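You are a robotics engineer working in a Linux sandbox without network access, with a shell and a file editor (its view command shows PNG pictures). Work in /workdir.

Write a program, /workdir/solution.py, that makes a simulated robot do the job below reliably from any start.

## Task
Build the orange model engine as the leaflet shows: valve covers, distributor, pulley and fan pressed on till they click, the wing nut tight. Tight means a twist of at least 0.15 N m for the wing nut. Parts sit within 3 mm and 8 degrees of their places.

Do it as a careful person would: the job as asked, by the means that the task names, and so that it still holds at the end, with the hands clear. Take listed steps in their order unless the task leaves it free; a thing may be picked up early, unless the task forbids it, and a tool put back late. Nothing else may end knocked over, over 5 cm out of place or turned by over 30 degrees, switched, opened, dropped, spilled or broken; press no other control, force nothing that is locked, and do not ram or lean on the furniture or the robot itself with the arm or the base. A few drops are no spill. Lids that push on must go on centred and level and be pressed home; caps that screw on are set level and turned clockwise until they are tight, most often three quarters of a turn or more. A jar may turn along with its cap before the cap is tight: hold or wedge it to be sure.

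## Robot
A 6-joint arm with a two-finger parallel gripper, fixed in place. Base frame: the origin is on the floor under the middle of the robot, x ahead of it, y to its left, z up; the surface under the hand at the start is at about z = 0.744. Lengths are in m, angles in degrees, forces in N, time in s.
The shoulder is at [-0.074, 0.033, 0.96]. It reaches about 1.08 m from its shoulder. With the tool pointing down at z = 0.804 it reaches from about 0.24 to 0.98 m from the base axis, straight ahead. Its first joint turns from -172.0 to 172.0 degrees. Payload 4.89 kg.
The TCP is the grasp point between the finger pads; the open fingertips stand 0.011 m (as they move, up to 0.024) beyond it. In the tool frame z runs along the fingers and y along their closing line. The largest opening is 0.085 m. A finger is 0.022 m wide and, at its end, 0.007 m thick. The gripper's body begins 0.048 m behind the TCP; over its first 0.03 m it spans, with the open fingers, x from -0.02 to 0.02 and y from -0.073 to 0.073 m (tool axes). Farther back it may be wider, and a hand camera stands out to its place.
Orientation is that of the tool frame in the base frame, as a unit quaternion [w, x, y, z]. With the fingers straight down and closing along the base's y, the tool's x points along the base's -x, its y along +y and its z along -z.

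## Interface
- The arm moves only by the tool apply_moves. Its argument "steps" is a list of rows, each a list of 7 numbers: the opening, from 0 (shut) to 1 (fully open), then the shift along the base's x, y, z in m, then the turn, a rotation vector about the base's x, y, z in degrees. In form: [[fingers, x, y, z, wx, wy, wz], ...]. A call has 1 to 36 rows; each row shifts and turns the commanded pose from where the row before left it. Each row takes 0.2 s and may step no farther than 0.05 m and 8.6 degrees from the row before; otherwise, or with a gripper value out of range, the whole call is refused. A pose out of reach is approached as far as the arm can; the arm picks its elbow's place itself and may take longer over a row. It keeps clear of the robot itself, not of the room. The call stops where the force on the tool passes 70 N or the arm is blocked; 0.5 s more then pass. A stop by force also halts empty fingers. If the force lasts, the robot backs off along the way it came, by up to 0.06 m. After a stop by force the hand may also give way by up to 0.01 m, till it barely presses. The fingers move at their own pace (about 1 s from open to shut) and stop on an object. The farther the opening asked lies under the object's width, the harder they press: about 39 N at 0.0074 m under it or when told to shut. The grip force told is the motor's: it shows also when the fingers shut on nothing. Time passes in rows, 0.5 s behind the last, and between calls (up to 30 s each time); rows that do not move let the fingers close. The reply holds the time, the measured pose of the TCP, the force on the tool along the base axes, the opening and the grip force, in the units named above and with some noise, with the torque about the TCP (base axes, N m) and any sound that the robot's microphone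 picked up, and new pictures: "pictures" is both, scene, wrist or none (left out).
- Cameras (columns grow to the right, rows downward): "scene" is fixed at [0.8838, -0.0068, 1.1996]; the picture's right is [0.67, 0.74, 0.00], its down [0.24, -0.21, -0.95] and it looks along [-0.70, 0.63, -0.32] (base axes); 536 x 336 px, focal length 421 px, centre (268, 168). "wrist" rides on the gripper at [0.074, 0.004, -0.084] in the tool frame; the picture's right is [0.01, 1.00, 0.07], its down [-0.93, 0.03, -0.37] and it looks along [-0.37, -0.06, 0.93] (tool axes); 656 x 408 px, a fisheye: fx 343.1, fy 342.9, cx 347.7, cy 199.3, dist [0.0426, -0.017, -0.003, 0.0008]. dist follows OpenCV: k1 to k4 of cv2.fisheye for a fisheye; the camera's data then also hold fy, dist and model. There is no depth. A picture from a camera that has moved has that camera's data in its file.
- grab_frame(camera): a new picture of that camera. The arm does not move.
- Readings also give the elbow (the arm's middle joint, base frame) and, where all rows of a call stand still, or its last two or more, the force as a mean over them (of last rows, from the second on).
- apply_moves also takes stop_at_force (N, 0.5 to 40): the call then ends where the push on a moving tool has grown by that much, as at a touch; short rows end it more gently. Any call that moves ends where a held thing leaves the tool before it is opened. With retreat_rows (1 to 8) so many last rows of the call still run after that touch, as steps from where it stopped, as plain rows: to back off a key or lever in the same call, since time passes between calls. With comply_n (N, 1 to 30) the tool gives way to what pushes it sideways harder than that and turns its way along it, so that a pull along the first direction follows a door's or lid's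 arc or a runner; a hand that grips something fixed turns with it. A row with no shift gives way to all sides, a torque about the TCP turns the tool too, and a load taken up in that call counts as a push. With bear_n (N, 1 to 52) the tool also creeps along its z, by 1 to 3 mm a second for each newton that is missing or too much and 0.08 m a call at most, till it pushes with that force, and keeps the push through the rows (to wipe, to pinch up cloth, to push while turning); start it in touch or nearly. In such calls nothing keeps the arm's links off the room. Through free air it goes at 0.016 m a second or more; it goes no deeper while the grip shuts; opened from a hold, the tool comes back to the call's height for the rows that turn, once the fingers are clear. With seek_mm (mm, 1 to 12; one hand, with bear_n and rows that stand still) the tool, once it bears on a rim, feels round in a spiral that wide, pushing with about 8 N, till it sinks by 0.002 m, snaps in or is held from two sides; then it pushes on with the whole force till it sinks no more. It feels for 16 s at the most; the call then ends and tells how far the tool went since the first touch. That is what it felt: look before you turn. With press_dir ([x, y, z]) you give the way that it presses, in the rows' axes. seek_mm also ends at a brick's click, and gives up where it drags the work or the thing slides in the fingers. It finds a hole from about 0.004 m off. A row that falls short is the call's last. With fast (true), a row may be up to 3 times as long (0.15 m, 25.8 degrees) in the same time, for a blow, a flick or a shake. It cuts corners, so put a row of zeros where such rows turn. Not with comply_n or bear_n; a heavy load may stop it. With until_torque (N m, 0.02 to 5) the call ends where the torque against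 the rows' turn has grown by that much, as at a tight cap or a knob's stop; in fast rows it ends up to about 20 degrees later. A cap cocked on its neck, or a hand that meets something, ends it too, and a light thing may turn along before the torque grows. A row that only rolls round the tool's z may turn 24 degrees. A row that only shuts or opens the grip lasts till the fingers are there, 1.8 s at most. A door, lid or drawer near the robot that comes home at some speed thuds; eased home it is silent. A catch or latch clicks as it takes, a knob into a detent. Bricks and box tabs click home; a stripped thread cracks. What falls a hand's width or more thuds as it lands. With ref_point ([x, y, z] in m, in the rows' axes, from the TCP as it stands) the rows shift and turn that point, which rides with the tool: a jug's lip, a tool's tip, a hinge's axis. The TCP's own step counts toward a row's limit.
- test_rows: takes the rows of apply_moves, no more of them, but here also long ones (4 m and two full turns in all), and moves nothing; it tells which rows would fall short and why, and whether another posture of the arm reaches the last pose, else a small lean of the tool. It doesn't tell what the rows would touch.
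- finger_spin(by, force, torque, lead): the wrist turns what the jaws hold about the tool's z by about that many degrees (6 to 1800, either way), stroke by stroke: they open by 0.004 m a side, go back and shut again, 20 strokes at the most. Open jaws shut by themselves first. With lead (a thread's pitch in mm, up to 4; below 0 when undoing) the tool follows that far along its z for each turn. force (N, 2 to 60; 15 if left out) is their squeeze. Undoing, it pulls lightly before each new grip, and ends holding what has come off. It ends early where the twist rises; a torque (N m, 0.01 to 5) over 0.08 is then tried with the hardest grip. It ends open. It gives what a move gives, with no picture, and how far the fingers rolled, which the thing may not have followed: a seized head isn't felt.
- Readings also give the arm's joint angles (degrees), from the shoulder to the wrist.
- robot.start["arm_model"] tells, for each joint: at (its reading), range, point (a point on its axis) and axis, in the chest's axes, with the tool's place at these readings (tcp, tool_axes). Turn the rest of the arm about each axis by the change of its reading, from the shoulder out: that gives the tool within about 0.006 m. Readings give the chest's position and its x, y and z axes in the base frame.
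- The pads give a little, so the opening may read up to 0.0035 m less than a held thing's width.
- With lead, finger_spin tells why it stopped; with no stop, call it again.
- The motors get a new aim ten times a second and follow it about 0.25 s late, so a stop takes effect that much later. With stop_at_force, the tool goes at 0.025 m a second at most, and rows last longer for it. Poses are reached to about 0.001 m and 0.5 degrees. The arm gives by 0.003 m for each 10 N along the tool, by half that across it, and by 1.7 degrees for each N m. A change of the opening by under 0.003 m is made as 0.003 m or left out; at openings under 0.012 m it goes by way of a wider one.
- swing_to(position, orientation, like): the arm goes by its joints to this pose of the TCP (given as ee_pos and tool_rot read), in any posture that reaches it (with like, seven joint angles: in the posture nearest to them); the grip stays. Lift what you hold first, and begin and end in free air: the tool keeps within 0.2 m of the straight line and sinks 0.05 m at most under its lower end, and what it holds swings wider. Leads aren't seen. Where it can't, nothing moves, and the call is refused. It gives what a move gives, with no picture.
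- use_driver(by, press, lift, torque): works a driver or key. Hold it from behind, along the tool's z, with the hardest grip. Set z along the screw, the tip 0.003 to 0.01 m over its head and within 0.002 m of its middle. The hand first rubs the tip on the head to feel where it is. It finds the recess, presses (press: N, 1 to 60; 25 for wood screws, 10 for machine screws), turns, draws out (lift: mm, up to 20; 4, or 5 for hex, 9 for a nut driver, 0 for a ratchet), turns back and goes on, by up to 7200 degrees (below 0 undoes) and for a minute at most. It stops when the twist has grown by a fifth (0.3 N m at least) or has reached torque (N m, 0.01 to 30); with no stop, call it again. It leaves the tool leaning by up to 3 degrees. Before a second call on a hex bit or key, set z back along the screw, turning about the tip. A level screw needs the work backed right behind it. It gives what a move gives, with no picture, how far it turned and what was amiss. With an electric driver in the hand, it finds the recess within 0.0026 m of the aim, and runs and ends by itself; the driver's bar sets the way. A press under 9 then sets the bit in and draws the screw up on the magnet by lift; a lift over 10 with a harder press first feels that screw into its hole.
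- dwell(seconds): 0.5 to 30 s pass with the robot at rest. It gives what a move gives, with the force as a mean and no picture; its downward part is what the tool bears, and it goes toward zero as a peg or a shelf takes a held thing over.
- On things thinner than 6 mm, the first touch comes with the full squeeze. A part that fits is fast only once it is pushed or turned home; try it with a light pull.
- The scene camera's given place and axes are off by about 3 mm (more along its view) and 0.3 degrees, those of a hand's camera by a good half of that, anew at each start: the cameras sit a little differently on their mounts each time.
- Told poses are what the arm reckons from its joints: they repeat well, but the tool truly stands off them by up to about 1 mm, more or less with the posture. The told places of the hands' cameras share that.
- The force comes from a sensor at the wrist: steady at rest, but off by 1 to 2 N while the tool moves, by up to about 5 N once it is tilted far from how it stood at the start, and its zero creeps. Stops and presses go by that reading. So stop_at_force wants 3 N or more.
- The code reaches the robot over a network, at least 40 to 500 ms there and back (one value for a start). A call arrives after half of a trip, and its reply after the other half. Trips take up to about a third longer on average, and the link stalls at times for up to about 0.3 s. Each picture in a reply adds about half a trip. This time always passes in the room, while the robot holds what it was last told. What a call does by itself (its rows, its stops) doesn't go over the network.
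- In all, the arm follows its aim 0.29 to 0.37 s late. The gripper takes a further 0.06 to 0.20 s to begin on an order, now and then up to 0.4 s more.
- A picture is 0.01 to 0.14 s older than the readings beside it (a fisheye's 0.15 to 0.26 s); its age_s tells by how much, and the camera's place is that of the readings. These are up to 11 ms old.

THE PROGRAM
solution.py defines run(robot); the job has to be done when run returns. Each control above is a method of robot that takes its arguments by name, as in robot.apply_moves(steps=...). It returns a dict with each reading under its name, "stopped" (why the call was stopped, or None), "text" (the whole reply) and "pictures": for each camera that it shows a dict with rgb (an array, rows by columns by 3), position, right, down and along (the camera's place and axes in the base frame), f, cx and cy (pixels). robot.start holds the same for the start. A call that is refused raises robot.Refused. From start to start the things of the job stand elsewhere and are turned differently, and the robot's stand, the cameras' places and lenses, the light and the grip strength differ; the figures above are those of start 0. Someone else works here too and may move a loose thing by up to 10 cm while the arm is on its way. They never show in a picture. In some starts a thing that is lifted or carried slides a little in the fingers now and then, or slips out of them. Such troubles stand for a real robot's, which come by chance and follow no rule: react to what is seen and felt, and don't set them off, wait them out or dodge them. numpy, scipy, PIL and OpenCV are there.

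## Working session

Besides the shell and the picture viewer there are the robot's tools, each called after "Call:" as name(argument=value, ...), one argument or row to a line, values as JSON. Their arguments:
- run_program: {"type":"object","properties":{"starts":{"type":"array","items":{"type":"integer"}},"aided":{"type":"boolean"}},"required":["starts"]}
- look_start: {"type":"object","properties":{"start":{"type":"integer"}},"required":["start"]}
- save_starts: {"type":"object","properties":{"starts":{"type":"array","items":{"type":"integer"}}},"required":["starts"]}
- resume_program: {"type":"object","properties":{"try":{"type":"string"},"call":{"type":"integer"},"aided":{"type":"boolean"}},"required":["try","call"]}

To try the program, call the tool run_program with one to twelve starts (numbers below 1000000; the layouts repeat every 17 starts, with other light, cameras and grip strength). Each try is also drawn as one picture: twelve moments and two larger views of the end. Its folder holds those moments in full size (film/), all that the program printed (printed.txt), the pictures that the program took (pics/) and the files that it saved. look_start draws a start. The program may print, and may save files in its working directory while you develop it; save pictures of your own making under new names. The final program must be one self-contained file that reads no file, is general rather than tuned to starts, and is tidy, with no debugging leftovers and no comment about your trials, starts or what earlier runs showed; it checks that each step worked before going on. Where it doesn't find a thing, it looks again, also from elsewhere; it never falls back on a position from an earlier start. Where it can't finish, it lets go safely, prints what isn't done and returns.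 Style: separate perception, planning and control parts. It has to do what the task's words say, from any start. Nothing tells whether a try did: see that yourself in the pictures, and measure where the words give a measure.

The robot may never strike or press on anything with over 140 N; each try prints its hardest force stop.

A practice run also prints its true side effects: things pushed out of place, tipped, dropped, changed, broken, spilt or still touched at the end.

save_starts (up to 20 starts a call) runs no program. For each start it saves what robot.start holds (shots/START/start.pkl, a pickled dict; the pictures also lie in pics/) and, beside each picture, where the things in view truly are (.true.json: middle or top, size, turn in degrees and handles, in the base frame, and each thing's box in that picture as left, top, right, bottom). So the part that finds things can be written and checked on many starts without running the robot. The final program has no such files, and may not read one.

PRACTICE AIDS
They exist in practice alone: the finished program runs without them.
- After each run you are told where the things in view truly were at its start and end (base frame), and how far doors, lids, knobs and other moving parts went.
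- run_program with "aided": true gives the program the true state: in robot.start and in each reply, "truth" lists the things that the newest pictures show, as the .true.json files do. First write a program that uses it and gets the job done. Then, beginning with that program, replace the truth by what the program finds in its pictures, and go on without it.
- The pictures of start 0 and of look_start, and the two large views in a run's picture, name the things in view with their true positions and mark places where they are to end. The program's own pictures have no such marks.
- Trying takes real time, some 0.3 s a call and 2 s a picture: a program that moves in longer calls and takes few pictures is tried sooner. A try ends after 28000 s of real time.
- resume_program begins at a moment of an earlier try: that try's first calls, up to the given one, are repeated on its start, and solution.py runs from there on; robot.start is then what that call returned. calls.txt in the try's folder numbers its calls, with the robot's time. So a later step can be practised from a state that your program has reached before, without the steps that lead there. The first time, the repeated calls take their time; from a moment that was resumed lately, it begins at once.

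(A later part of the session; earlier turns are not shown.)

```bash
cd /workdir && cat src/30_view.py src/32_fit.py src/33_plan.py
```

```text
# ======================================================================================
# Perception: cameras, and models fitted to the edges in their pictures
# ======================================================================================

class View:
    """One picture with its camera."""

    def __init__(self, picture, tool=None, opening=None):
        axes = np.array([picture['right'], picture['down'], picture['along']], float).T
        u, _, vt = np.linalg.svd(axes)
        self.T = pose(u @ vt, picture['position'])
        self.focal = np.array([picture['f'], picture.get('fy', picture['f'])], float)
        self.centre = np.array([picture['cx'], picture['cy']], float)
        self.fisheye = np.array(picture['dist'], float) if picture.get('model') == 'fisheye' else None
        self.rgb = np.asarray(picture['rgb'], np.float32)
        self.tool, self.opening = tool, opening
        self.blockers = []
        self._plain, self._grain = None, {}

    @property
    def eye(self):
        return self.T[:3, 3]

    @property
    def plain(self):
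        """The picture without thin lines that are no brighter than the grid of the mat."""
        if self._plain is None:
            smooth = cv2.GaussianBlur(self.rgb, (0, 0), 0.5)
            opened = cv2.morphologyEx(smooth, cv2.MORPH_OPEN, cv2.getStructuringElement(cv2.MORPH_ELLIPSE, (5, 5)))
            mat = ndimage.minimum_filter(opened[..., 2] > 1.15 * opened[..., 0] + 10, 9)
            lines = np.percentile((smooth - opened)[mat], 98, axis=0) if mat.any() else np.zeros(3)
            self._plain = np.maximum(opened, smooth - lines.astype(np.float32))
        return self._plain

    def grain(self, blur):
        """The directions of the picture's edges, spread over some pixels."""
        if blur not in self._grain:
            self._grain[blur] = cv2.GaussianBlur(edge_directions(self.plain), (0, 0), blur)
        return self._grain[blur]

    def _stretch(self, angle):
        return np.polyval(np.r_[self.fisheye[::-1], 1], angle ** 2)

    def project(self, points):
        q = (np.asarray(points, float) - self.eye) @ self.T[:3, :3]
        if self.fisheye is None:
            return q[..., :2] / q[..., 2:] * self.focal + self.centre
        radius = np.hypot(q[..., 0], q[..., 1]) + 1e-12
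        angle = np.arctan2(radius, q[..., 2])
        return q[..., :2] * (angle * self._stretch(angle) / radius)[..., None] * self.focal + self.centre

    def rays(self, pixels):
        m = (np.asarray(pixels, float) - self.centre) / self.focal
        radius = np.linalg.norm(m, axis=-1, keepdims=True) + 1e-12
        angle = np.arctan(radius)
        if self.fisheye is not None:
            for _ in range(8):
                angle = radius / self._stretch(angle)
        return np.concatenate([m / radius * np.sin(angle), np.cos(angle)], -1) @ self.T[:3, :3].T

    def on_level(self, pixels, z):
        rays = self.rays(pixels)
        return self.eye + rays * (z - self.eye[2]) / np.minimum(rays[..., 2:], -1e-3)

    def silhouette(self, bodies, pieces=slice(None)):
        """The picture's pixels that the bodies cover, as ones."""
        mask = np.zeros(self.rgb.shape[:2], np.float32)
        for body in bodies:
            for _, corners in body.shape.solids[pieces]:
                pixels = np.clip(self.project(body.world(corners)), -3000, 3000)
                cv2.fillConvexPoly(mask, cv2.convexHull(np.round(pixels).astype(np.int32)), 1)
        return mask

    def contains(self, pixels, border=4):
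        size = np.array(self.rgb.shape[1::-1])
        return ((pixels > border) & (pixels < size - 1 - border)).all(-1)


def edge_directions(image):
    """For each pixel, the direction across its edge as a doubled angle; zero where there is none."""
    smooth = cv2.GaussianBlur(image, (0, 0), 0.7)
    level = smooth.mean(-1, keepdims=True) + 60
    dx, dy = (cv2.Sobel(smooth, cv2.CV_32F, *order) / (8 * level) for order in ((1, 0), (0, 1)))
    tensor = np.stack([(dx * dx - dy * dy).sum(-1), 2 * (dx * dy).sum(-1)], -1)
    return tensor / ((dx * dx + dy * dy).sum(-1, keepdims=True) + 0.025 ** 2)


def doubled(normals):
    return np.stack([normals[..., 0] ** 2 - normals[..., 1] ** 2, 2 * normals[..., 0] * normals[..., 1]], -1)


def sample(image, pixels):
    """The image's values at any array of pixel places."""
    flat = np.asarray(pixels, np.float32).reshape(-1, 2)
    grid = np.resize(flat, (len(flat) // 1024 + 1, 1024, 2))
    values = cv2.remap(image, grid, None, cv2.INTER_LINEAR, borderMode=cv2.BORDER_REPLICATE)
    return values.reshape(-1, *image.shape[2:])[:len(flat)].reshape(pixels.shape[:-1] + image.shape[2:])


def expected_edges(body, view, others=(), apart=2.5):
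    """Where the body's edges should show: points, pixels and pixel normals.

    Of edges that run too close to be told apart, only the outline is kept."""
    points, tangents, outline = body.shape.seen_edges(body.local(view.eye))
    points, tangents = body.world(points), tangents @ body.T[:3, :3].T
    pixels = view.project(points)
    along = unit(view.project(points + 0.1 * MM * tangents) - pixels)
    normals = along[:, ::-1] * [1, -1]
    keep = view.contains(pixels)
    i, j = cKDTree(pixels).query_pairs(apart + 1.5, output_type='ndarray').T
    offset = np.abs(((pixels[j] - pixels[i]) * unit(normals[i] + normals[j] * np.sign(
        (normals[i] * normals[j]).sum(1))[:, None])).sum(1))
    crowded = (np.abs((normals[i] * normals[j]).sum(1)) > 0.9) & (offset > 0.4) & (offset < apart)
    i, j = i[crowded], j[crowded]
    keep[i[~outline[i] | outline[j]]] = keep[j[~outline[j] | outline[i]]] = False
    for blocker in [*view.blockers, *others]:
        keep[keep] = ~blocker.hides(points[keep] + 3 * MM * unit(view.eye - points[keep]), view.eye, 1.2 * MM)
    return points[keep], pixels[keep], normals[keep]


def find_edges(view, pixels, normals, reach):
    """How far along each normal the picture has an edge, how strong it is, and its brighter side."""
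    steps = np.arange(-reach - 2, reach + 2.01, 0.5)
    along = normals[:, ::-1] * [1, -1]
    places = pixels[:, None] + steps[:, None] * normals[:, None]
    profile = sum(sample(view.plain, places + k * along[:, None]) for k in (-1.0, 0.0, 1.0)) / 3
    slope = profile[:, 4:] + profile[:, 3:-1] - profile[:, 1:-3] - profile[:, :-4]
    strength, steps = np.linalg.norm(slope, axis=-1), steps[2:-2]
    before, middle, after = strength[:, :-2], strength[:, 1:-1], strength[:, 2:]
    peaks = np.where((middle >= before) & (middle > after), middle, 0) / (profile[:, 3:-3].mean(-1) + 60)
    best = (peaks * np.exp(-(steps[1:-1] / reach) ** 2)).argmax(1)
    rows = np.arange(len(best))
    a, b, c = before[rows, best], middle[rows, best], after[rows, best]
    fine = 0.25 * np.clip((c - a) / (2 * b - a - c + 1e-9), -1, 1)
    brighter = unit(slope[rows, best + 1]) @ unit((1, 1, 1))
    return steps[best + 1] + fine, peaks[rows, best], brighter


def edge_support(body, view, others=()):
    """The share of the body's expected edges that the picture shows, and how many were expected."""
    _, pixels, normals = expected_edges(body, view, others)
    if len(pixels) < 8:
        return 0.0, len(pixels)
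    offset, strength, _ = find_edges(view, pixels, normals, 2.0)
    good = np.exp(-(offset / 0.9) ** 4) * np.clip(strength / 0.15 - 0.25, 0, 1)
    return float((good * (alignment(view.grain(0.8), pixels, normals) > 0.1)).mean()), len(pixels)


def alignment(grain, pixels, normals):
    """How well the picture's edges at these pixels lie across these normals, from -1 to 1."""
    return (sample(grain, pixels) * doubled(normals)).sum(-1)


def best_shifts(body, view, shifts, blur, others=(), count=1):
    """The best (score, body) among the body's shifted copies, judged by the picture's edges."""
    points, pixels, normals = expected_edges(body, view, others)
    if len(points) < 8:
        return []
    every = slice(None, None, len(points) // 160 + 1)
    scores = alignment(view.grain(blur), view.project(points[every] + shifts[:, None]), normals[every]).mean(1)
    return [(scores[k], body.at(shift(shifts[k]) @ body.T)) for k in np.argsort(-scores)[:count]]


def grid(step, *spans):
    """Shifts on a grid; each span is a vector that reaches from the middle to the rim."""
    counts = [int(round(np.linalg.norm(span) / step)) for span in spans]
    places = np.meshgrid(*(np.arange(-n, n + 1) * step for n in counts))
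    return sum(place.reshape(-1, 1) * unit(span) for place, span in zip(places, spans))


def edge_equations(body, view, frame, reach, others):
    """Linear equations (rows, offsets, weights) for a change of the body's pose in the frame (mm and
    degrees), of its scale (percent), of the camera's pose, and for the glare of bright faces."""
    points, pixels, normals = expected_edges(body, view, others)
    if len(points) == 0:
        return np.zeros((0, 14)), np.zeros(0), np.zeros(0)
    offset, strength, brighter = find_edges(view, pixels, normals, reach)
    gain = np.stack([((view.project(points + 0.01 * MM * axis) - pixels) * normals).sum(1) * 100
                     for axis in (X, Y, Z)], 1)

    def twist(T):
        lever = np.cross((points - T[:3, 3]) / MM, gain) * np.radians(1)
        return np.hstack([gain @ T[:3, :3], lever @ T[:3, :3]])

    growth = ((points - body.T[:3, 3]) / MM * gain).sum(1) / 100
    rows = np.column_stack([twist(frame), growth, -twist(view.T), brighter])
    return rows, offset, np.minimum(strength / 0.4, 1) ** 2


def fit(body, views, slack, frame=None, reaches=(4, 3, 2, 1.5, 1.5), others=(), scale_slack=0, camera_slack=(0,) * 6):
    """The body moved onto the edges in the views.

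    The slack tells how far it may be off along and about the frame's axes (mm, degrees).
    With camera_slack, the views' cameras are corrected as well, all alike."""
    frame = body.T if frame is None else frame
    stiffness = 1 / np.maximum(np.r_[slack, scale_slack, camera_slack, 0.15], 1e-5) ** 2
    total = np.zeros(14)
    for reach in reaches:
        equations = [edge_equations(body, view, frame, reach, others) for view in views]
        rows, offsets, weights = (np.concatenate(column) for column in zip(*equations))
        total[13] = 0
        change = np.zeros(14)
        for width in (1.0, 0.6, 0.4, 0.3, 0.3):
            trust = weights / (1 + ((offsets - rows @ change) / (width * reach)) ** 2) ** 2
            change = np.linalg.solve(rows.T @ (rows * trust[:, None]) + np.diag(stiffness),
                                     rows.T @ (trust * offsets) - stiffness * total)
        total += change
        motion = frame @ shift(change[:3] * MM) @ turn(change[3:6]) @ inverse(frame)
        frame = shift(frame[:3, :3] @ change[:3] * MM) @ frame
        body = Body(body.shape, motion @ body.T, body.scale * (1 + change[6] / 100))
        if any(camera_slack):
            for view in views:
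                view.T = view.T @ shift(change[7:10] * MM) @ turn(change[10:13])
    return body


def best_fit(guesses, views, slack, frame=None, others=(), **options):
    """The (support, body) that ends best when each guess is fitted."""
    results = [(0.0, None)]
    for guess in guesses:
        body = fit(guess, views, slack, frame, others=others, **options)
        shares, counts = np.array([edge_support(body, view, others) for view in views]).T
        results.append((float(shares @ counts / max(counts.sum(), 1)), body))
    return max(results, key=lambda result: result[0])


def leaders(scored, count):
    return [thing for _, thing in sorted(scored, key=lambda pair: -pair[0])[:count]]


def tinted(rgb, tint):
    """How well each colour suits a part of this tint, from 0 to 1."""
    red, green, blue = np.moveaxis(rgb + 10, -1, 0)
    brightest = np.maximum(np.maximum(red, green), blue)
    if tint == 'yellow':
        value = np.maximum(((red + green) / 2 - blue) / brightest / 0.25 - 0.8, np.clip((red - 200) / 30, 0, 0.7))
    elif tint == 'black':
        value = np.minimum(np.maximum((190 - brightest) / 70, 0.5), 1.6 - np.abs(blue - red) / brightest / 0.2)
    elif tint == 'blue':
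        value = np.minimum((blue - green) / brightest / 0.15 - 0.7, (blue - red) / brightest / 0.2 - 1)
    else:
        value = 1.7 - np.abs((red - blue) / brightest - 0.08) / 0.15
    return np.clip(value, 0, 1)


class Plan:
    """A stretch of the table as seen from straight above, merged from several views."""

    CELL = 1.25 * MM

    def __init__(self, views, frame, xs, ys, known, screens=()):
        self.views, self.frame = views, frame
        x, y = np.meshgrid(np.arange(*xs, self.CELL), np.arange(*ys, self.CELL))
        self.places = np.stack([x, y, 0 * x], -1)
        self.covered = [cv2.dilate(view.silhouette(known + view.blockers), np.ones((7, 7))) for view in views]
        self.hidden = [np.zeros(x.shape, bool) for _ in views]
        for screen, (view, hidden) in itertools.product(screens, zip(views, self.hidden)):
            hidden |= screen.hides(apply(frame, self.places.reshape(-1, 3) + 5 * MM * Z), view.eye, 4 * MM).reshape(x.shape)
        self._levels = {}

    def level(self, height):
        """Edge directions, colours, how much is seen and how much it stands out, on a level above the table."""
        key = round(height / (2 * MM))
        if key not in self._levels:
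            points = apply(self.frame, self.places + 2 * MM * key * Z)
            total, weights = 0, 1e-9
            for view, covered, hidden in zip(self.views, self.covered, self.hidden):
                pixels = view.project(points)
                colours = sample(view.plain, pixels)
                free = view.contains(pixels) & (sample(covered, pixels) == 0) & ~hidden
                weight = free * unit(view.eye - points)[..., 2] ** 8 / (view.eye[2] - points[..., 2]) ** 4
                total = total + weight[..., None] * np.dstack([edge_directions(colours), colours, np.ones_like(weight)])
                weights = weights + weight[..., None]
            merged = (total / weights).astype(np.float32)
            nearest = ndimage.distance_transform_edt(merged[..., 5] < 0.5, return_distances=False, return_indices=True)
            colours = merged[..., 2:5][tuple(nearest)]
            ground = cv2.medianBlur(colours.astype(np.uint8), 81).astype(np.float32)
            contrast = np.linalg.norm(colours - ground, axis=-1) / (ground.mean(-1) + 60)
            merged = cv2.GaussianBlur(merged, (0, 0), 0.9)
            self._levels[key] = merged[..., :2], colours, merged[..., 5], np.clip(contrast / 0.22 - 0.4, 0, 1)
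        return self._levels[key]

    def matches(self, body, tints=(), above=0.0, count=3):
        """The best (score, body) over all shifts of a body that is posed at the frame's origin."""
        points, tangents, _ = body.shape.seen_edges(body.local(0.5 * Z))
        points, normals = body.world(points), np.cross(tangents @ body.T[:3, :3].T, Z)[:, :2]
        use = (points[:, 2] > above) & (np.linalg.norm(normals, axis=1) > 0.5)
        points, normals = points[use], unit(normals[use])
        directions, colours, seen, salient = self.level(np.median(points[:, 2]))
        half = int(np.abs(points[:, :2]).max() / self.CELL) + 10
        cells = np.round(points[:, :2] / self.CELL).astype(np.int32) + half
        stamp = np.zeros((3, 2 * half + 1, 2 * half + 1), np.float32)
        stamp[:, cells[:, 1], cells[:, 0]] = np.column_stack([doubled(normals), np.ones(len(cells))]).T

        def area(pieces):
            mask = np.zeros_like(stamp[0])
            for _, corners in body.shape.solids[pieces]:
                outline = np.round(body.world(corners)[:, :2] / self.CELL).astype(np.int32) + half
                cv2.fillConvexPoly(mask, cv2.convexHull(outline), 1)
            return mask

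        def swept(image, kernel):
            return cv2.filter2D(np.ascontiguousarray(image), -1, kernel, borderType=cv2.BORDER_CONSTANT)

        def shown(kernel):
            return np.maximum(swept(seen, kernel), 0.7 * kernel.sum())

        scores = (swept(directions[..., 0], stamp[0]) + swept(directions[..., 1], stamp[1])) / shown(stamp[2])
        if tints:
            whole = area(slice(None))
            around = cv2.dilate(whole, np.ones((13, 13))) - cv2.dilate(whole, np.ones((3, 3)))
            apart = swept(salient * seen, whole) / shown(whole) - swept(salient * seen, around) / shown(around)
            suits = sum(swept(tinted(colours, tint) * seen, area(pieces)) for tint, pieces in tints) / shown(whole)
            scores = (scores + 0.5 * apart) * (0.4 + 0.6 * suits)
        found = []
        for _ in range(count):
            row, column = np.unravel_index(scores.argmax(), scores.shape)
            found.append((float(scores[row, column]), body.at(self.frame @ shift(self.places[row, column]) @ body.T)))
            cv2.circle(scores, (int(column), int(row)), 12, 0, -1)
        return found
```

```bash
cd /workdir && cat src/34_engine.py src/36_parts.py
```

```text
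def spot_engine(view, table):
    """(score, place) of the most likely orange block on a blue mat within the arm's reach."""
    red, green, blue = np.moveaxis(cv2.GaussianBlur(view.plain, (0, 0), 1.5), -1, 0)
    cool = np.maximum(green, blue)
    orange = np.clip((red - cool) / (red + 20) / 0.25 - 0.4, 0, 1)
    mat = np.clip(((green + blue) / 2 - red) / (cool + 20) / 0.12, 0, 1)
    places = grid(0.012, 1.05 * X, 1.05 * Y)
    radius = np.linalg.norm(places, axis=1)
    places = places[(radius > 0.35) & (radius < 1.05)] + table * Z
    places = places[unit(places - view.eye) @ view.T[:3, 2] > 0.3]
    circle = np.array([turn(a * Z)[:3, 0] for a in range(0, 360, 20)])

    def share(image, offsets):
        pixels = view.project(places[:, None] + offsets)
        return (sample(image, pixels) * view.contains(pixels)).mean(1)

    block = np.concatenate([0.018 * circle + 0.1 * Z, 0.035 * circle + 0.085 * Z, 0.02 * circle + 0.07 * Z])
    scores = share(orange, block) * share(mat, np.concatenate([0.115 * circle, 0.15 * circle]))
    return float(scores.max()), places[scores.argmax()]


def match_engine(view, place):
    """(support, engine) from a picture that shows it from above, near the place."""
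    yaws = heading(place) - 90 + np.arange(-78, 79, 6)
    plan = Plan([view], shift(place), both(0.22), both(0.22), [])
    rough = [found for yaw, scale in itertools.product(yaws, (0.9, 0.97, 1.04, 1.11))
             for found in plan.matches(Body(ENGINE, turn(yaw * Z), scale), above=0.08, count=1)]
    shifts = grid(2 * MM, 0.008 * X, 0.008 * Y)
    scored = [found for body in leaders(rough, 20) for found in best_shifts(body, view, shifts, 1.5)]
    return best_fit(leaders(scored, 5), [view], (20, 20, 8, 0, 0, 10), reaches=(6, 5, 4, 3, 2, 1.5), scale_slack=5)


def find_leaflet(views, engine):
    """The leaflet behind the engine: it stands where its print agrees between the views."""
    across, up = np.meshgrid(np.arange(-0.2, 0.2, 2 * MM), np.arange(0.02, 0.26, 2 * MM))
    sheet = apply(turn(LEAFLET_SLOPE * X), np.stack([across, up, 0 * up], -1))
    covered = [cv2.dilate(view.silhouette([engine] + view.blockers), np.ones((15, 15))) for view in views]
    scored = []
    for distance in np.arange(0.08, 0.22, 2 * MM):
        points = apply(engine.T, sheet + distance * Y)
        prints, shown = [], []
        for view, mask in zip(views, covered):
            pixels = view.project(points)
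            grey = np.log(sample(view.rgb, pixels).mean(-1) + 40)
            shown.append(ndimage.minimum_filter(view.contains(pixels) & (sample(mask, pixels) == 0), 7).ravel())
            prints.append((cv2.GaussianBlur(grey, (0, 0), 1) - cv2.GaussianBlur(grey, (0, 0), 3)).ravel())
        prints, shown = np.array(prints) * shown, np.array(shown, float)
        others = 1 - np.eye(len(views))
        scored.append(((prints @ prints.T * others).sum() / ((prints ** 2 @ shown.T * others).sum() + 1e-9), distance))
    foot = engine.T @ shift(max(scored)[1] * Y)
    return Body(LEAFLET, foot @ shift(paper_end(views, covered, foot @ turn(LEAFLET_SLOPE * X)) * X))


def paper_end(views, covered, sheet):
    """How far along the sheet's x its white paper reaches."""
    xs = np.arange(0, 0.34, 2 * MM)
    across, up = np.meshgrid(xs, np.arange(0.01, 0.26, 4 * MM))
    points = apply(sheet, np.stack([across, up, 0 * up], -1))
    white, seen = np.zeros((2, len(xs)))
    for view, mask in zip(views, covered):
        pixels = view.project(points)
        colours, shown = sample(view.rgb, pixels), view.contains(pixels) & (sample(mask, pixels) == 0)
        inner = colours[shown & (across < 0.12)]
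        if len(inner) > 200:
            paper = np.percentile(inner, 65, axis=0)
            white += (shown & (np.linalg.norm(unit(colours) - unit(paper), axis=-1) < 0.03)).sum(0)
            seen += shown.sum(0)
    return xs[np.argmax(np.cumsum((white + 1) / (seen + 1) - 0.35))] + 5 * MM


def middle(body):
    return body.world(sum(body.shape.bounds) / 2)


def resting(kind, rest, scale):
    """The part lying in this turn on the level z = 0, with its middle over the origin."""
    body = Body(kind.shape, rest, scale)
    return body.at(shift(-np.r_[middle(body)[:2], body.world(kind.shape.corners())[:, 2].min()]) @ rest)


def likeness(kind, body, views, others):
    """How much the pictures look like this part in this pose, from 0 to 1."""
    total, weights = 0.0, 1e-9
    for view in views:
        support, count = edge_support(body, view, others)
        free = view.silhouette(view.blockers) == 0
        suits = np.concatenate([tinted(view.plain[(view.silhouette([body], pieces) > 0) & free], tint)
                                for tint, pieces in kind.tints])
        if count >= 8 and len(suits):
            weight = count / np.linalg.norm(view.eye - middle(body)) ** 2
            total += weight * support * (0.4 + 0.6 * min(1, 1.6 * suits.mean()))
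            weights += weight
    return total / weights


def settle_on_table(body, views, others, reaches=(3, 2, 1.5)):
    """The lying part fitted to the views."""
    return fit(body, views, (5, 5, 1, 1, 1, 8), shift(middle(body)), reaches, others)


def distinct(scored, count, gap):
    """The best bodies, without those that repeat a better one."""
    chosen = []
    for body in leaders(scored, len(scored)):
        if len(chosen) < count and all(np.linalg.norm(middle(body) - middle(other)) > gap
                                       or angle_between(body.T[:3, 2], other.T[:3, 2]) > 60 for other in chosen):
            chosen.append(body)
    return chosen


def best_views(body, views, others, count=3):
    """The views that show the body best: whole, near and from above."""
    centre = middle(body)
    scored = [(len(expected_edges(body, view, others)[0]) * unit(view.eye - centre)[2] ** 4, view) for view in views]
    return leaders([pair for pair in scored if pair[0] > 0], count)


def find_parts(kind, rests, plan, scale, others, guesses=()):
    """The (likeness, body) of the places in the plan where a part of this kind may lie, the best first."""
    scored = []
    for rest in rests:
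        body = resting(kind, rest, scale)
        radius = np.linalg.norm(body.world(kind.shape.corners())[:, :2], axis=1).max()
        period = kind.period if abs(rest[2, 2]) > 0.99 else 360
        for yaw in np.arange(0, max(period, 1), np.degrees(3 * MM / radius)):
            scored += plan.matches(body.at(turn(yaw * Z) @ body.T), kind.tints)
    found = []
    for guess in [*guesses, *distinct(scored, 7 + len(rests), 0.008)]:
        views = best_views(guess, plan.views, others)
        if views:
            body = settle_on_table(guess, views, others)
            if all(other.distance(middle(body)[None])[0] > 3 * MM for other in others):
                found.append((likeness(kind, body, views, others), body))
    return sorted(found, key=lambda pair: -pair[0])
```

```bash
cd /workdir && cat src/50_kin.py src/52_space.py src/54_grips.py
```

```text
# ======================================================================================
# Planning: reach, clearance, grips and ways
# ======================================================================================

def downward(yaw, lean=0.0):
    """The hand pointing down with its camera behind it as it faces the yaw; it leans to point ahead."""
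    return turn(yaw * Z) @ turn((180 - lean) * Y)


class Kinematics:
    """The arm's joints for a pose of the tool, in the posture that it starts in."""

    def __init__(self, start):
        model = start['arm_model']
        chest = pose(np.array(start['chest axes'], float).T, start['chest position'])
        used = np.linalg.norm(model['axis'], axis=1) > 0.5
        self.home, self.limits = np.array(model['at'])[used], np.array(model['range'])[used]
        self.points = apply(chest, model['point'])[used]
        self.axes = unit(np.array(model['axis'])[used] @ chest[:3, :3].T)
        self.tool = chest @ pose(Rotation.from_matrix(np.array(model['tool_axes']).T).as_matrix(), model['tcp'])

    def forward(self, joints):
        """The tool's pose, and a point on and the direction of each joint's axis."""
        T, points, axes = np.eye(4), [], []
        turns = Rotation.from_rotvec(self.axes * (joints - self.home)[:, None], degrees=True).as_matrix()
        for point, axis, rotation in zip(self.points, self.axes, turns):
            points.append(apply(T, point))
            axes.append(T[:3, :3] @ axis)
            T = T @ pose(rotation, point - rotation @ point)
        return T @ self.tool, np.array(points), np.array(axes)

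    def solve(self, tool, near=None, strict=True):
        """The joint angles for the pose, or None where it is out of reach."""
        joints = self.home.copy() if near is None else near.copy()
        if near is None:
            joints[0] += heading(tool[:3, 3] - self.points[0]) - heading(self.tool[:3, 3] - self.points[0])
            roll = (inverse(self.forward(joints)[0]) @ tool)[:2, :2]
            joints[-1] += np.degrees(np.arctan2(roll[1, 0] - roll[0, 1], np.trace(roll)))
        for _ in range(25):
            now, points, axes = self.forward(joints)
            error = np.r_[tool[:3, 3] - now[:3, 3], 0.3 * np.radians(rotvec_between(now, tool))]
            if np.linalg.norm(error) < 0.2 * MM:
                joints[-1] = (joints[-1] + 180) % 360 - 180
                inside = np.all((joints > self.limits[:, 0] + 5) & (joints < self.limits[:, 1] - 5))
                bent = joints[2] > 12 and 20 < joints[4] < 160
                return joints if inside and bent or not strict else None
            jacobian = np.vstack([np.cross(axes, now[:3, 3] - points).T, 0.3 * axes.T])
            step = np.degrees(np.linalg.solve(jacobian.T @ jacobian + 1e-5 * np.eye(6), jacobian.T @ error))
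            joints += step * min(1, 25 / np.abs(step).max())
        return None

    def links(self, joints):
        """Points along the middle of the forearm and the wrist."""
        _, points, axes = self.forward(joints)
        corners = [points[2], points[3], points[4], points[4] + axes[4] * ((points[5] - points[4]) @ axes[4])]
        return np.concatenate([np.linspace(a, b, 6) for a, b in zip(corners, corners[1:])])


def gap(a, b, reach=0.03):
    """How far two bodies are apart, up to the reach."""
    return min(other.within(one.world(one.shape.cloud), reach).min() for one, other in ((a, b), (b, a)))


class Space:
    """The room that the arm has among the things on the table."""

    AMPLE = 8 * MM

    def __init__(self, kinematics, wrist, table, things):
        self.kinematics, self.wrist, self.table, self.things = kinematics, wrist, table, things

    def room(self, tool, opening, joints, load=None):
        """How much more clearance the hand has than it needs; the load is a body in the tool's frame."""
        ends, links = fingers(tool, opening)
        pieces = [(ends, 1 * MM), (links, 2.5 * MM), (Body(self.wrist, tool), 4 * MM)]
        if load is not None:
            pieces.append((load.at(tool @ load.T), 1 * MM))
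        arm = self.kinematics.links(joints)
        least = min([arm[:, 2].min() - self.table] + [thing.distance(arm).min() for thing in self.things]) - 0.07
        for piece, margin in pieces:
            above = piece.world(piece.shape.cloud)[:, 2].min() - self.table
            if piece is ends and above > 0:
                above += self.AMPLE + margin
            least = min([least, above - margin] + [gap(piece, thing) - margin for thing in self.things])
        return least

    def may_fit(self, tools, opening):
        """A quick test of many poses by the corners of the hand."""
        fits = np.ones(len(tools), bool)
        for shape in (self.wrist, *finger_shapes(round(opening / MM))[::-1]):
            for thing in self.things:
                if fits.any():
                    corners = shape.corners() @ tools[fits, :3, :3].transpose(0, 2, 1) + tools[fits, None, :3, 3]
                    fits[fits] = (thing.within(corners, 1 * MM).min(1) >= 1 * MM) & (corners[..., 2].min(1) > self.table)
        return fits

    def room_along(self, poses, opening, load=None, enough=0.0):
        """The least room at the poses; -1 if one is out of reach. It gives up once there is not enough."""
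        least, joints = np.inf, None
        for tool in poses:
            joints = self.kinematics.solve(tool, joints)
            least = -1.0 if joints is None else min(least, self.room(tool, opening, joints, load))
            if least < enough:
                break
        return least

    def way(self, start, goal, opening, load=None):
        """Legs, each a list of poses, that lead clear of everything from the start to the goal; or None."""
        first, last = self.kinematics.solve(start, strict=False), self.kinematics.solve(goal)
        if first is None or last is None:
            return None
        ends = [self.room(start, opening, first, load), self.room(goal, opening, last, load)]
        count = int(max(np.linalg.norm(goal[:3, 3] - start[:3, 3]) / 0.03, np.abs(last - first).max() / 7)) + 1
        shares = np.arange(1, count + 1) / count
        turns = [self.kinematics.forward(first + share * (last - first))[0][:3, :3] for share in shares]
        low, high = sorted((start[2, 3], goal[2, 3]))
        for level in [low, *(high + np.arange(0, 0.31, 0.03))]:
            up, over = (shift(max(level - T[2, 3], 0) * Z) @ T for T in (start, goal))
            across = [pose(R, up[:3, 3] + share * (over[:3, 3] - up[:3, 3])) for R, share in zip(turns, shares)]
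            across[-1] = over
            needed = min(0.015, min(ends) - MM) if count <= 2 else 0.015
            if self.room_along(across[:-1] if level == low else across, opening, load, needed) >= needed:
                return [leg for leg, used in (([up], level > start[2, 3]), (across, True), ([goal], level > goal[2, 3]))
                        if used]
        return None

    def open_above(self, tool, opening, load=None):
        """The least room that the hand has as it rises from this pose."""
        return self.room_along([shift(z * Z) @ tool for z in (0, 0.03, 0.06, 0.1, 0.14)], opening, load)


def aimed(mount, eye, target, down):
    """The tool's pose that puts its camera at the eye, looking at the target."""
    along = unit(np.asarray(target) - eye)
    right = unit(np.cross(down, along))
    return pose(np.array([right, np.cross(along, right), along]).T, eye) @ inverse(mount)


def viewpoint(space, mount, target, distance, yaw, opening, direction, clear):
    """A free pose from which the camera sees the target, as near as may be to what is asked; or None."""
    slants = [0 * X] + [tilt * turn(a * Z)[:3, 0] for tilt in (15, 30) for a in range(0, 360, 45)]
    choices = itertools.product((0, 0.04, 0.08, 0.13, 0.19), slants, (0, 45, -45, 90, -90, 135, -135, 180))
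    for farther, slant, swing in sorted(choices, key=lambda c: c[0] / 0.05 + np.linalg.norm(c[1]) / 20 + abs(c[2]) / 90):
        eye = target + (distance + farther) * apply(turn(slant), unit(direction))
        tool = aimed(mount, eye, target, turn((yaw + swing) * Z)[:3, 0])
        outset = target + 0.025 * unit(eye - target)
        if space.room_along([tool], opening) > 0.012 and space.open_above(tool, opening) > 0.012 \
                and not (clear and any(thing.hides(outset[None], eye, 5 * MM)[0] for thing in space.things)):
            return tool
    return None


ROUND = np.array([turn(a * Z) for a in range(0, 360, 10)])


class Grip(NamedTuple):
    """A pinch with the tool's turn in the part's frame. It takes the middle of the pads, or one of their corners."""
    cost: float
    pinch: Pinch
    rotation: np.ndarray
    corner: int = 0


class Berth(NamedTuple):
    """Where the hand takes or leaves a part, how wide it opens there, and the shift that leads away."""
    cost: float
    part: np.ndarray
    tool: np.ndarray
    opening: float
    away: np.ndarray


class Transfer(NamedTuple):
    """A grip, with the part's pose in the tool's frame, and the berths at both ends of its way."""
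    cost: float
    width: float
    hold: np.ndarray
    source: Berth
    target: Berth


def alike(kind, T, pinch):
    """The poses in which the part looks the same as in T."""
    first = 0.0
    if not kind.period and abs(T[2, 2]) < 0.9:
        first = heading(T[2, :2]) - heading(pinch.frame[:2, 0])
    return T @ turn(first * Z) @ ROUND[::(kind.period or 10) // 10]


def hold_for(part, grip, floors):
    """The part's pose in the tool's frame for this grip, or None.

    The pads get enough of the faces and nothing that is wider, and keep above the floors, which are
    (normal, least height) in the part's frame."""
    pinch, rotation, size = grip.pinch, grip.rotation, part.scale * MM
    half = pinch.width / 2 * size
    tip = fingertip(2 * half)
    faces = np.array([[(x, y, z) for x in np.arange(pinch.xs[0], pinch.xs[1] + 1, 4)
                       for z in np.arange(pinch.zs[0], pinch.zs[1] + 0.1)] for y in both(pinch.width / 2)])
    faces = apply(pinch.frame, faces) * size @ rotation
    centre = faces.mean((0, 1))
    reach = 0.01 + abs(grip.corner) * np.ptp(faces, axis=(0, 1)) / 2
    places = centre + grid((0.5 + abs(grip.corner)) * MM, reach[0] * X, (reach[2] + 0.002) * Z) + (0.011 - tip) * Z
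    for (normal, height), x, y in itertools.product(floors, both(0.011), both(half + 0.01)):
        places = places[(places + (x, y, tip)) @ (normal @ rotation) >= height]
    cloud = part.shape.cloud * part.scale @ rotation
    places = places[cloud[:, 2].min() - places[:, 2] > -0.042]
    wider = cloud[np.abs(apply(inverse(pinch.frame), part.shape.cloud / MM)[:, 1]) > pinch.width / 2 + 0.6]

    def on_pad(points, margin):
        x, z = (points[:, axis] - places[:, axis, None] for axis in (0, 2))
        return ((np.abs(x) < 0.011 + margin) & (z < tip + margin / 2)).sum(1)

    touched = np.minimum(*(on_pad(face, -1.5 * MM) for face in faces)) * (on_pad(wider, 1.5 * MM) == 0)
    if not (touched >= 4).any():
        return None
    merit = touched / touched.max() - (np.linalg.norm(centre - places - (tip - 0.009) * Z, axis=1) / 0.025) ** 2
    if grip.corner:
        merit = places @ (grip.corner * X - Z)
    best = np.argmax(np.where(touched >= max(4, 0.4 * touched.max()), merit, -np.inf))
    return inverse(pose(rotation, rotation @ places[best]))


def berth(space, part, hold, width, aways, passes):
    """The berth for a part in this pose, or None. The held part also has to get through the passes, as shifts."""
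    tool, load = part.T @ inverse(hold), part.at(hold)
    held = space.room_along([shift(v) @ tool for v in (0 * Z, *passes)], width)
    choices = itertools.product((16 * MM, 10 * MM, 6 * MM), aways) if held >= 0 else ()
    found = []
    for spare, away in choices:
        opening = min(width + spare, WIDEST)
        room = space.room_along([shift(share * away) @ tool for share in (0, 0.3, 0.6)], opening)
        if room >= 0:
            room = min(room, space.open_above(shift(away) @ tool, opening))
        if room >= 0 and not passes:
            room = min(room, space.open_above(shift(away) @ tool, width, load))
        if room >= 0:
            cramped = sum((1 - min(r / space.AMPLE, 1)) ** 2 for r in (room, held))
            found.append(Berth(1.5 * cramped + (16 * MM - spare) / 0.02, part.T, tool, opening, away))
            if room >= min(held, space.AMPLE):
                break
    return min(found, key=lambda choice: choice.cost, default=None)


def best_berth(space, poses, part, hold, width, ways_out, bound):
    """The cheapest berth among the part's poses, if it costs less than the bound."""
    strained = []
    for T in itertools.compress(poses, space.may_fit(np.array(poses) @ inverse(hold), width + 5 * MM)):
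        tool = T @ inverse(hold)
        joints = space.kinematics.solve(tool)
        if joints is not None:
            strain = (1 + tool[2, 2]) + abs(tool[2, 1]) + ((joints[4] - 90) / 70) ** 2 + (joints[5] / 250) ** 2
            strained.append((strain, T, tool))
    best = None
    for strain, T, tool in sorted(strained, key=lambda choice: choice[0]):
        if strain >= bound:
            break
        found = berth(space, part.at(T), hold, width, *ways_out(T, tool))
        if found and found.cost + strain < bound:
            best = found._replace(cost=found.cost + strain)
            bound = best.cost - 0.1
    return best


def from_table(T, tool):
    return [0.035 * Z, -0.045 * tool[:3, 2]][:1 + (tool[2, 2] > -0.98)], []


def on_table(kind, T, grip):
    """The like poses of a lying part in which the hand comes from above, with its fingers about level."""
    return [S for S in alike(kind, T, grip.pinch)
            if abs(S[2, :3] @ grip.pinch.frame[:3, 1]) < 0.15 and S[2, :3] @ grip.rotation[:, 2] < -0.45]


def table_floor(part, T):
    """The floor that the table sets for the fingertips when the part lies in this pose."""
    return T[2, :3], (part.shape.corners() @ T[2, :3]).min() * part.scale + 1.5 * MM


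def plan_transfer(space, kind, part, grips, goals):
    """The best transfer of a lying part, or None.

    For a grip, goals gives the poses in which the part may end, the floor for the fingertips there,
    and the ways out."""
    best = None
    for grip in sorted(grips, key=lambda grip: grip.cost):
        bound, width = (best.cost if best else np.inf) - grip.cost, grip.pinch.width * MM * part.scale
        sources = on_table(kind, part.T, grip) if bound > 0 and width < WIDEST - 5 * MM else []
        targets, floor, ways_out = goals(grip) if sources else ([], None, None)
        hold = hold_for(part, grip, [table_floor(part, sources[0]), floor]) if targets else None
        source = hold is not None and best_berth(space, sources, part, hold, width, from_table, bound)
        target = source and best_berth(space, targets, part, hold, width, ways_out, bound - source.cost)
        if target:
            best = Transfer(grip.cost + source.cost + target.cost, width, hold, source, target)
            if source.cost < 0.7:
                break
    return best


def plan_mounting(space, step, part, seat):
    """The best transfer that takes a lying part onto its seat, or None."""
    kind, length = step.kind, (step.peg + 8) * MM * part.scale

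    def from_seat(T, tool):
        return [-0.04 * tool[:3, 2], 0.04 * T[:3, 2]], [share * length * T[:3, 2] for share in (0.5, 1)]

    def goals(grip):
        targets = [T for T in alike(kind, seat, grip.pinch) if T[2, :3] @ grip.rotation[:, 2] < 0.05]
        return targets, (Z, kind.bare * MM * part.scale), from_seat

    grips = [Grip(0.5 * rank, pinch, (pinch.frame @ turn((180 + lean) * Y))[:3, :3])
             for rank, lean in enumerate(kind.leans) for pinch in kind.pinches]
    return plan_transfer(space, kind, part, grips, goals)


def plan_laying(space, kind, part, rest, spot):
    """The best transfer that lays a part down at the spot in this turn, its top toward the robot; or None."""
    lying = resting(kind, rest, part.scale).T
    poses = [shift(spot) @ turn(yaw * Z) @ lying for yaw in range(0, 360, 30)]
    poses = [T for T in poses if abs(T[2, 2]) > 0.9 or T[:3, 2] @ unit(spot * [1, 1, 0]) < -0.45]

    def goals(grip):
        targets = [S for T in poses for S in on_table(kind, T, grip)[:1]]
        return targets, table_floor(part, targets[0]) if targets else None, from_table

    grips = []
    for rank, pinch in enumerate(kind.pinches + kind.spares):
        ups = alike(kind, part.T, pinch)[:, 2, :3]
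        for lean, tilt in itertools.product(range(0, 360, 6), (0, 5, -5, 11, -11)):
            rotation = (pinch.frame @ turn(lean * Y) @ turn(tilt * X))[:3, :3]
            cost = 0.5 * (rank >= len(kind.pinches)) + abs(tilt) / 12 + 2 * (1 + (ups @ rotation[:, 2]).min())
            grips += [Grip(cost + 0.4 * abs(corner), pinch, rotation, corner) for corner in (0, 1, -1)]
    return plan_transfer(space, kind, part, grips, goals)


def free_spots(space, spots):
    """The spots in the order of the room around them."""
    room = np.min([thing.distance(spots + z * Z) - 0.8 * z for thing in space.things for z in (0.01, 0.07)], 0)
    return spots[np.argsort(-room)]


def plan_pressing(space, part):
    """The pose in which the shut fingertips touch the middle of the part's top, or None."""
    axis, top = part.T[:3, 2], part.world(part.shape.bounds[1][2] * Z)
    upright = turn(unit(np.cross(axis, Z)))[:3, :3]
    choices = []
    for lean, roll in itertools.product((0, 15, 30, 45), range(0, 360, 90)):
        rotation = np.linalg.matrix_power(upright, lean) @ (part.T @ downward(roll))[:3, :3]
        corners = finger_shapes(0)[0].corners() @ rotation.T
        tool = pose(rotation, top - corners[corners @ axis < (corners @ axis).min() + 0.3 * MM].mean(0))
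        room = space.room_along([shift(back * axis) @ tool for back in (0, 0.02)], 0.0)
        if room > 0 and space.open_above(shift(0.02 * axis) @ tool, 0.0) > 0:
            choices.append((min(room / space.AMPLE, 1) - lean / 30 - 3 * abs(rotation[:, 1] @ axis) - abs(tool[2, 1]), tool))
    return next(iter(leaders(choices, 1)), None)


def feeling_pattern(threaded, keyed):
    """Small moves of a part in its seat's frame that may let it drop onto its pegs, the likeliest first."""
    twists = [turn(sign * a * Z) for a in (1.2, 2.4, 3.6, 5) for sign in both(1)] * keyed
    rings = [[shift(ring * 1.0 * MM * turn(a * Z)[:3, 0]) for a in np.arange(0, 360, 60 / ring)] for ring in (1, 2, 3)]
    if threaded:
        return [np.eye(4)] + twists + rings[0]
    return [np.eye(4)] + rings[0] + twists[:2] + rings[1] + rings[2]
```

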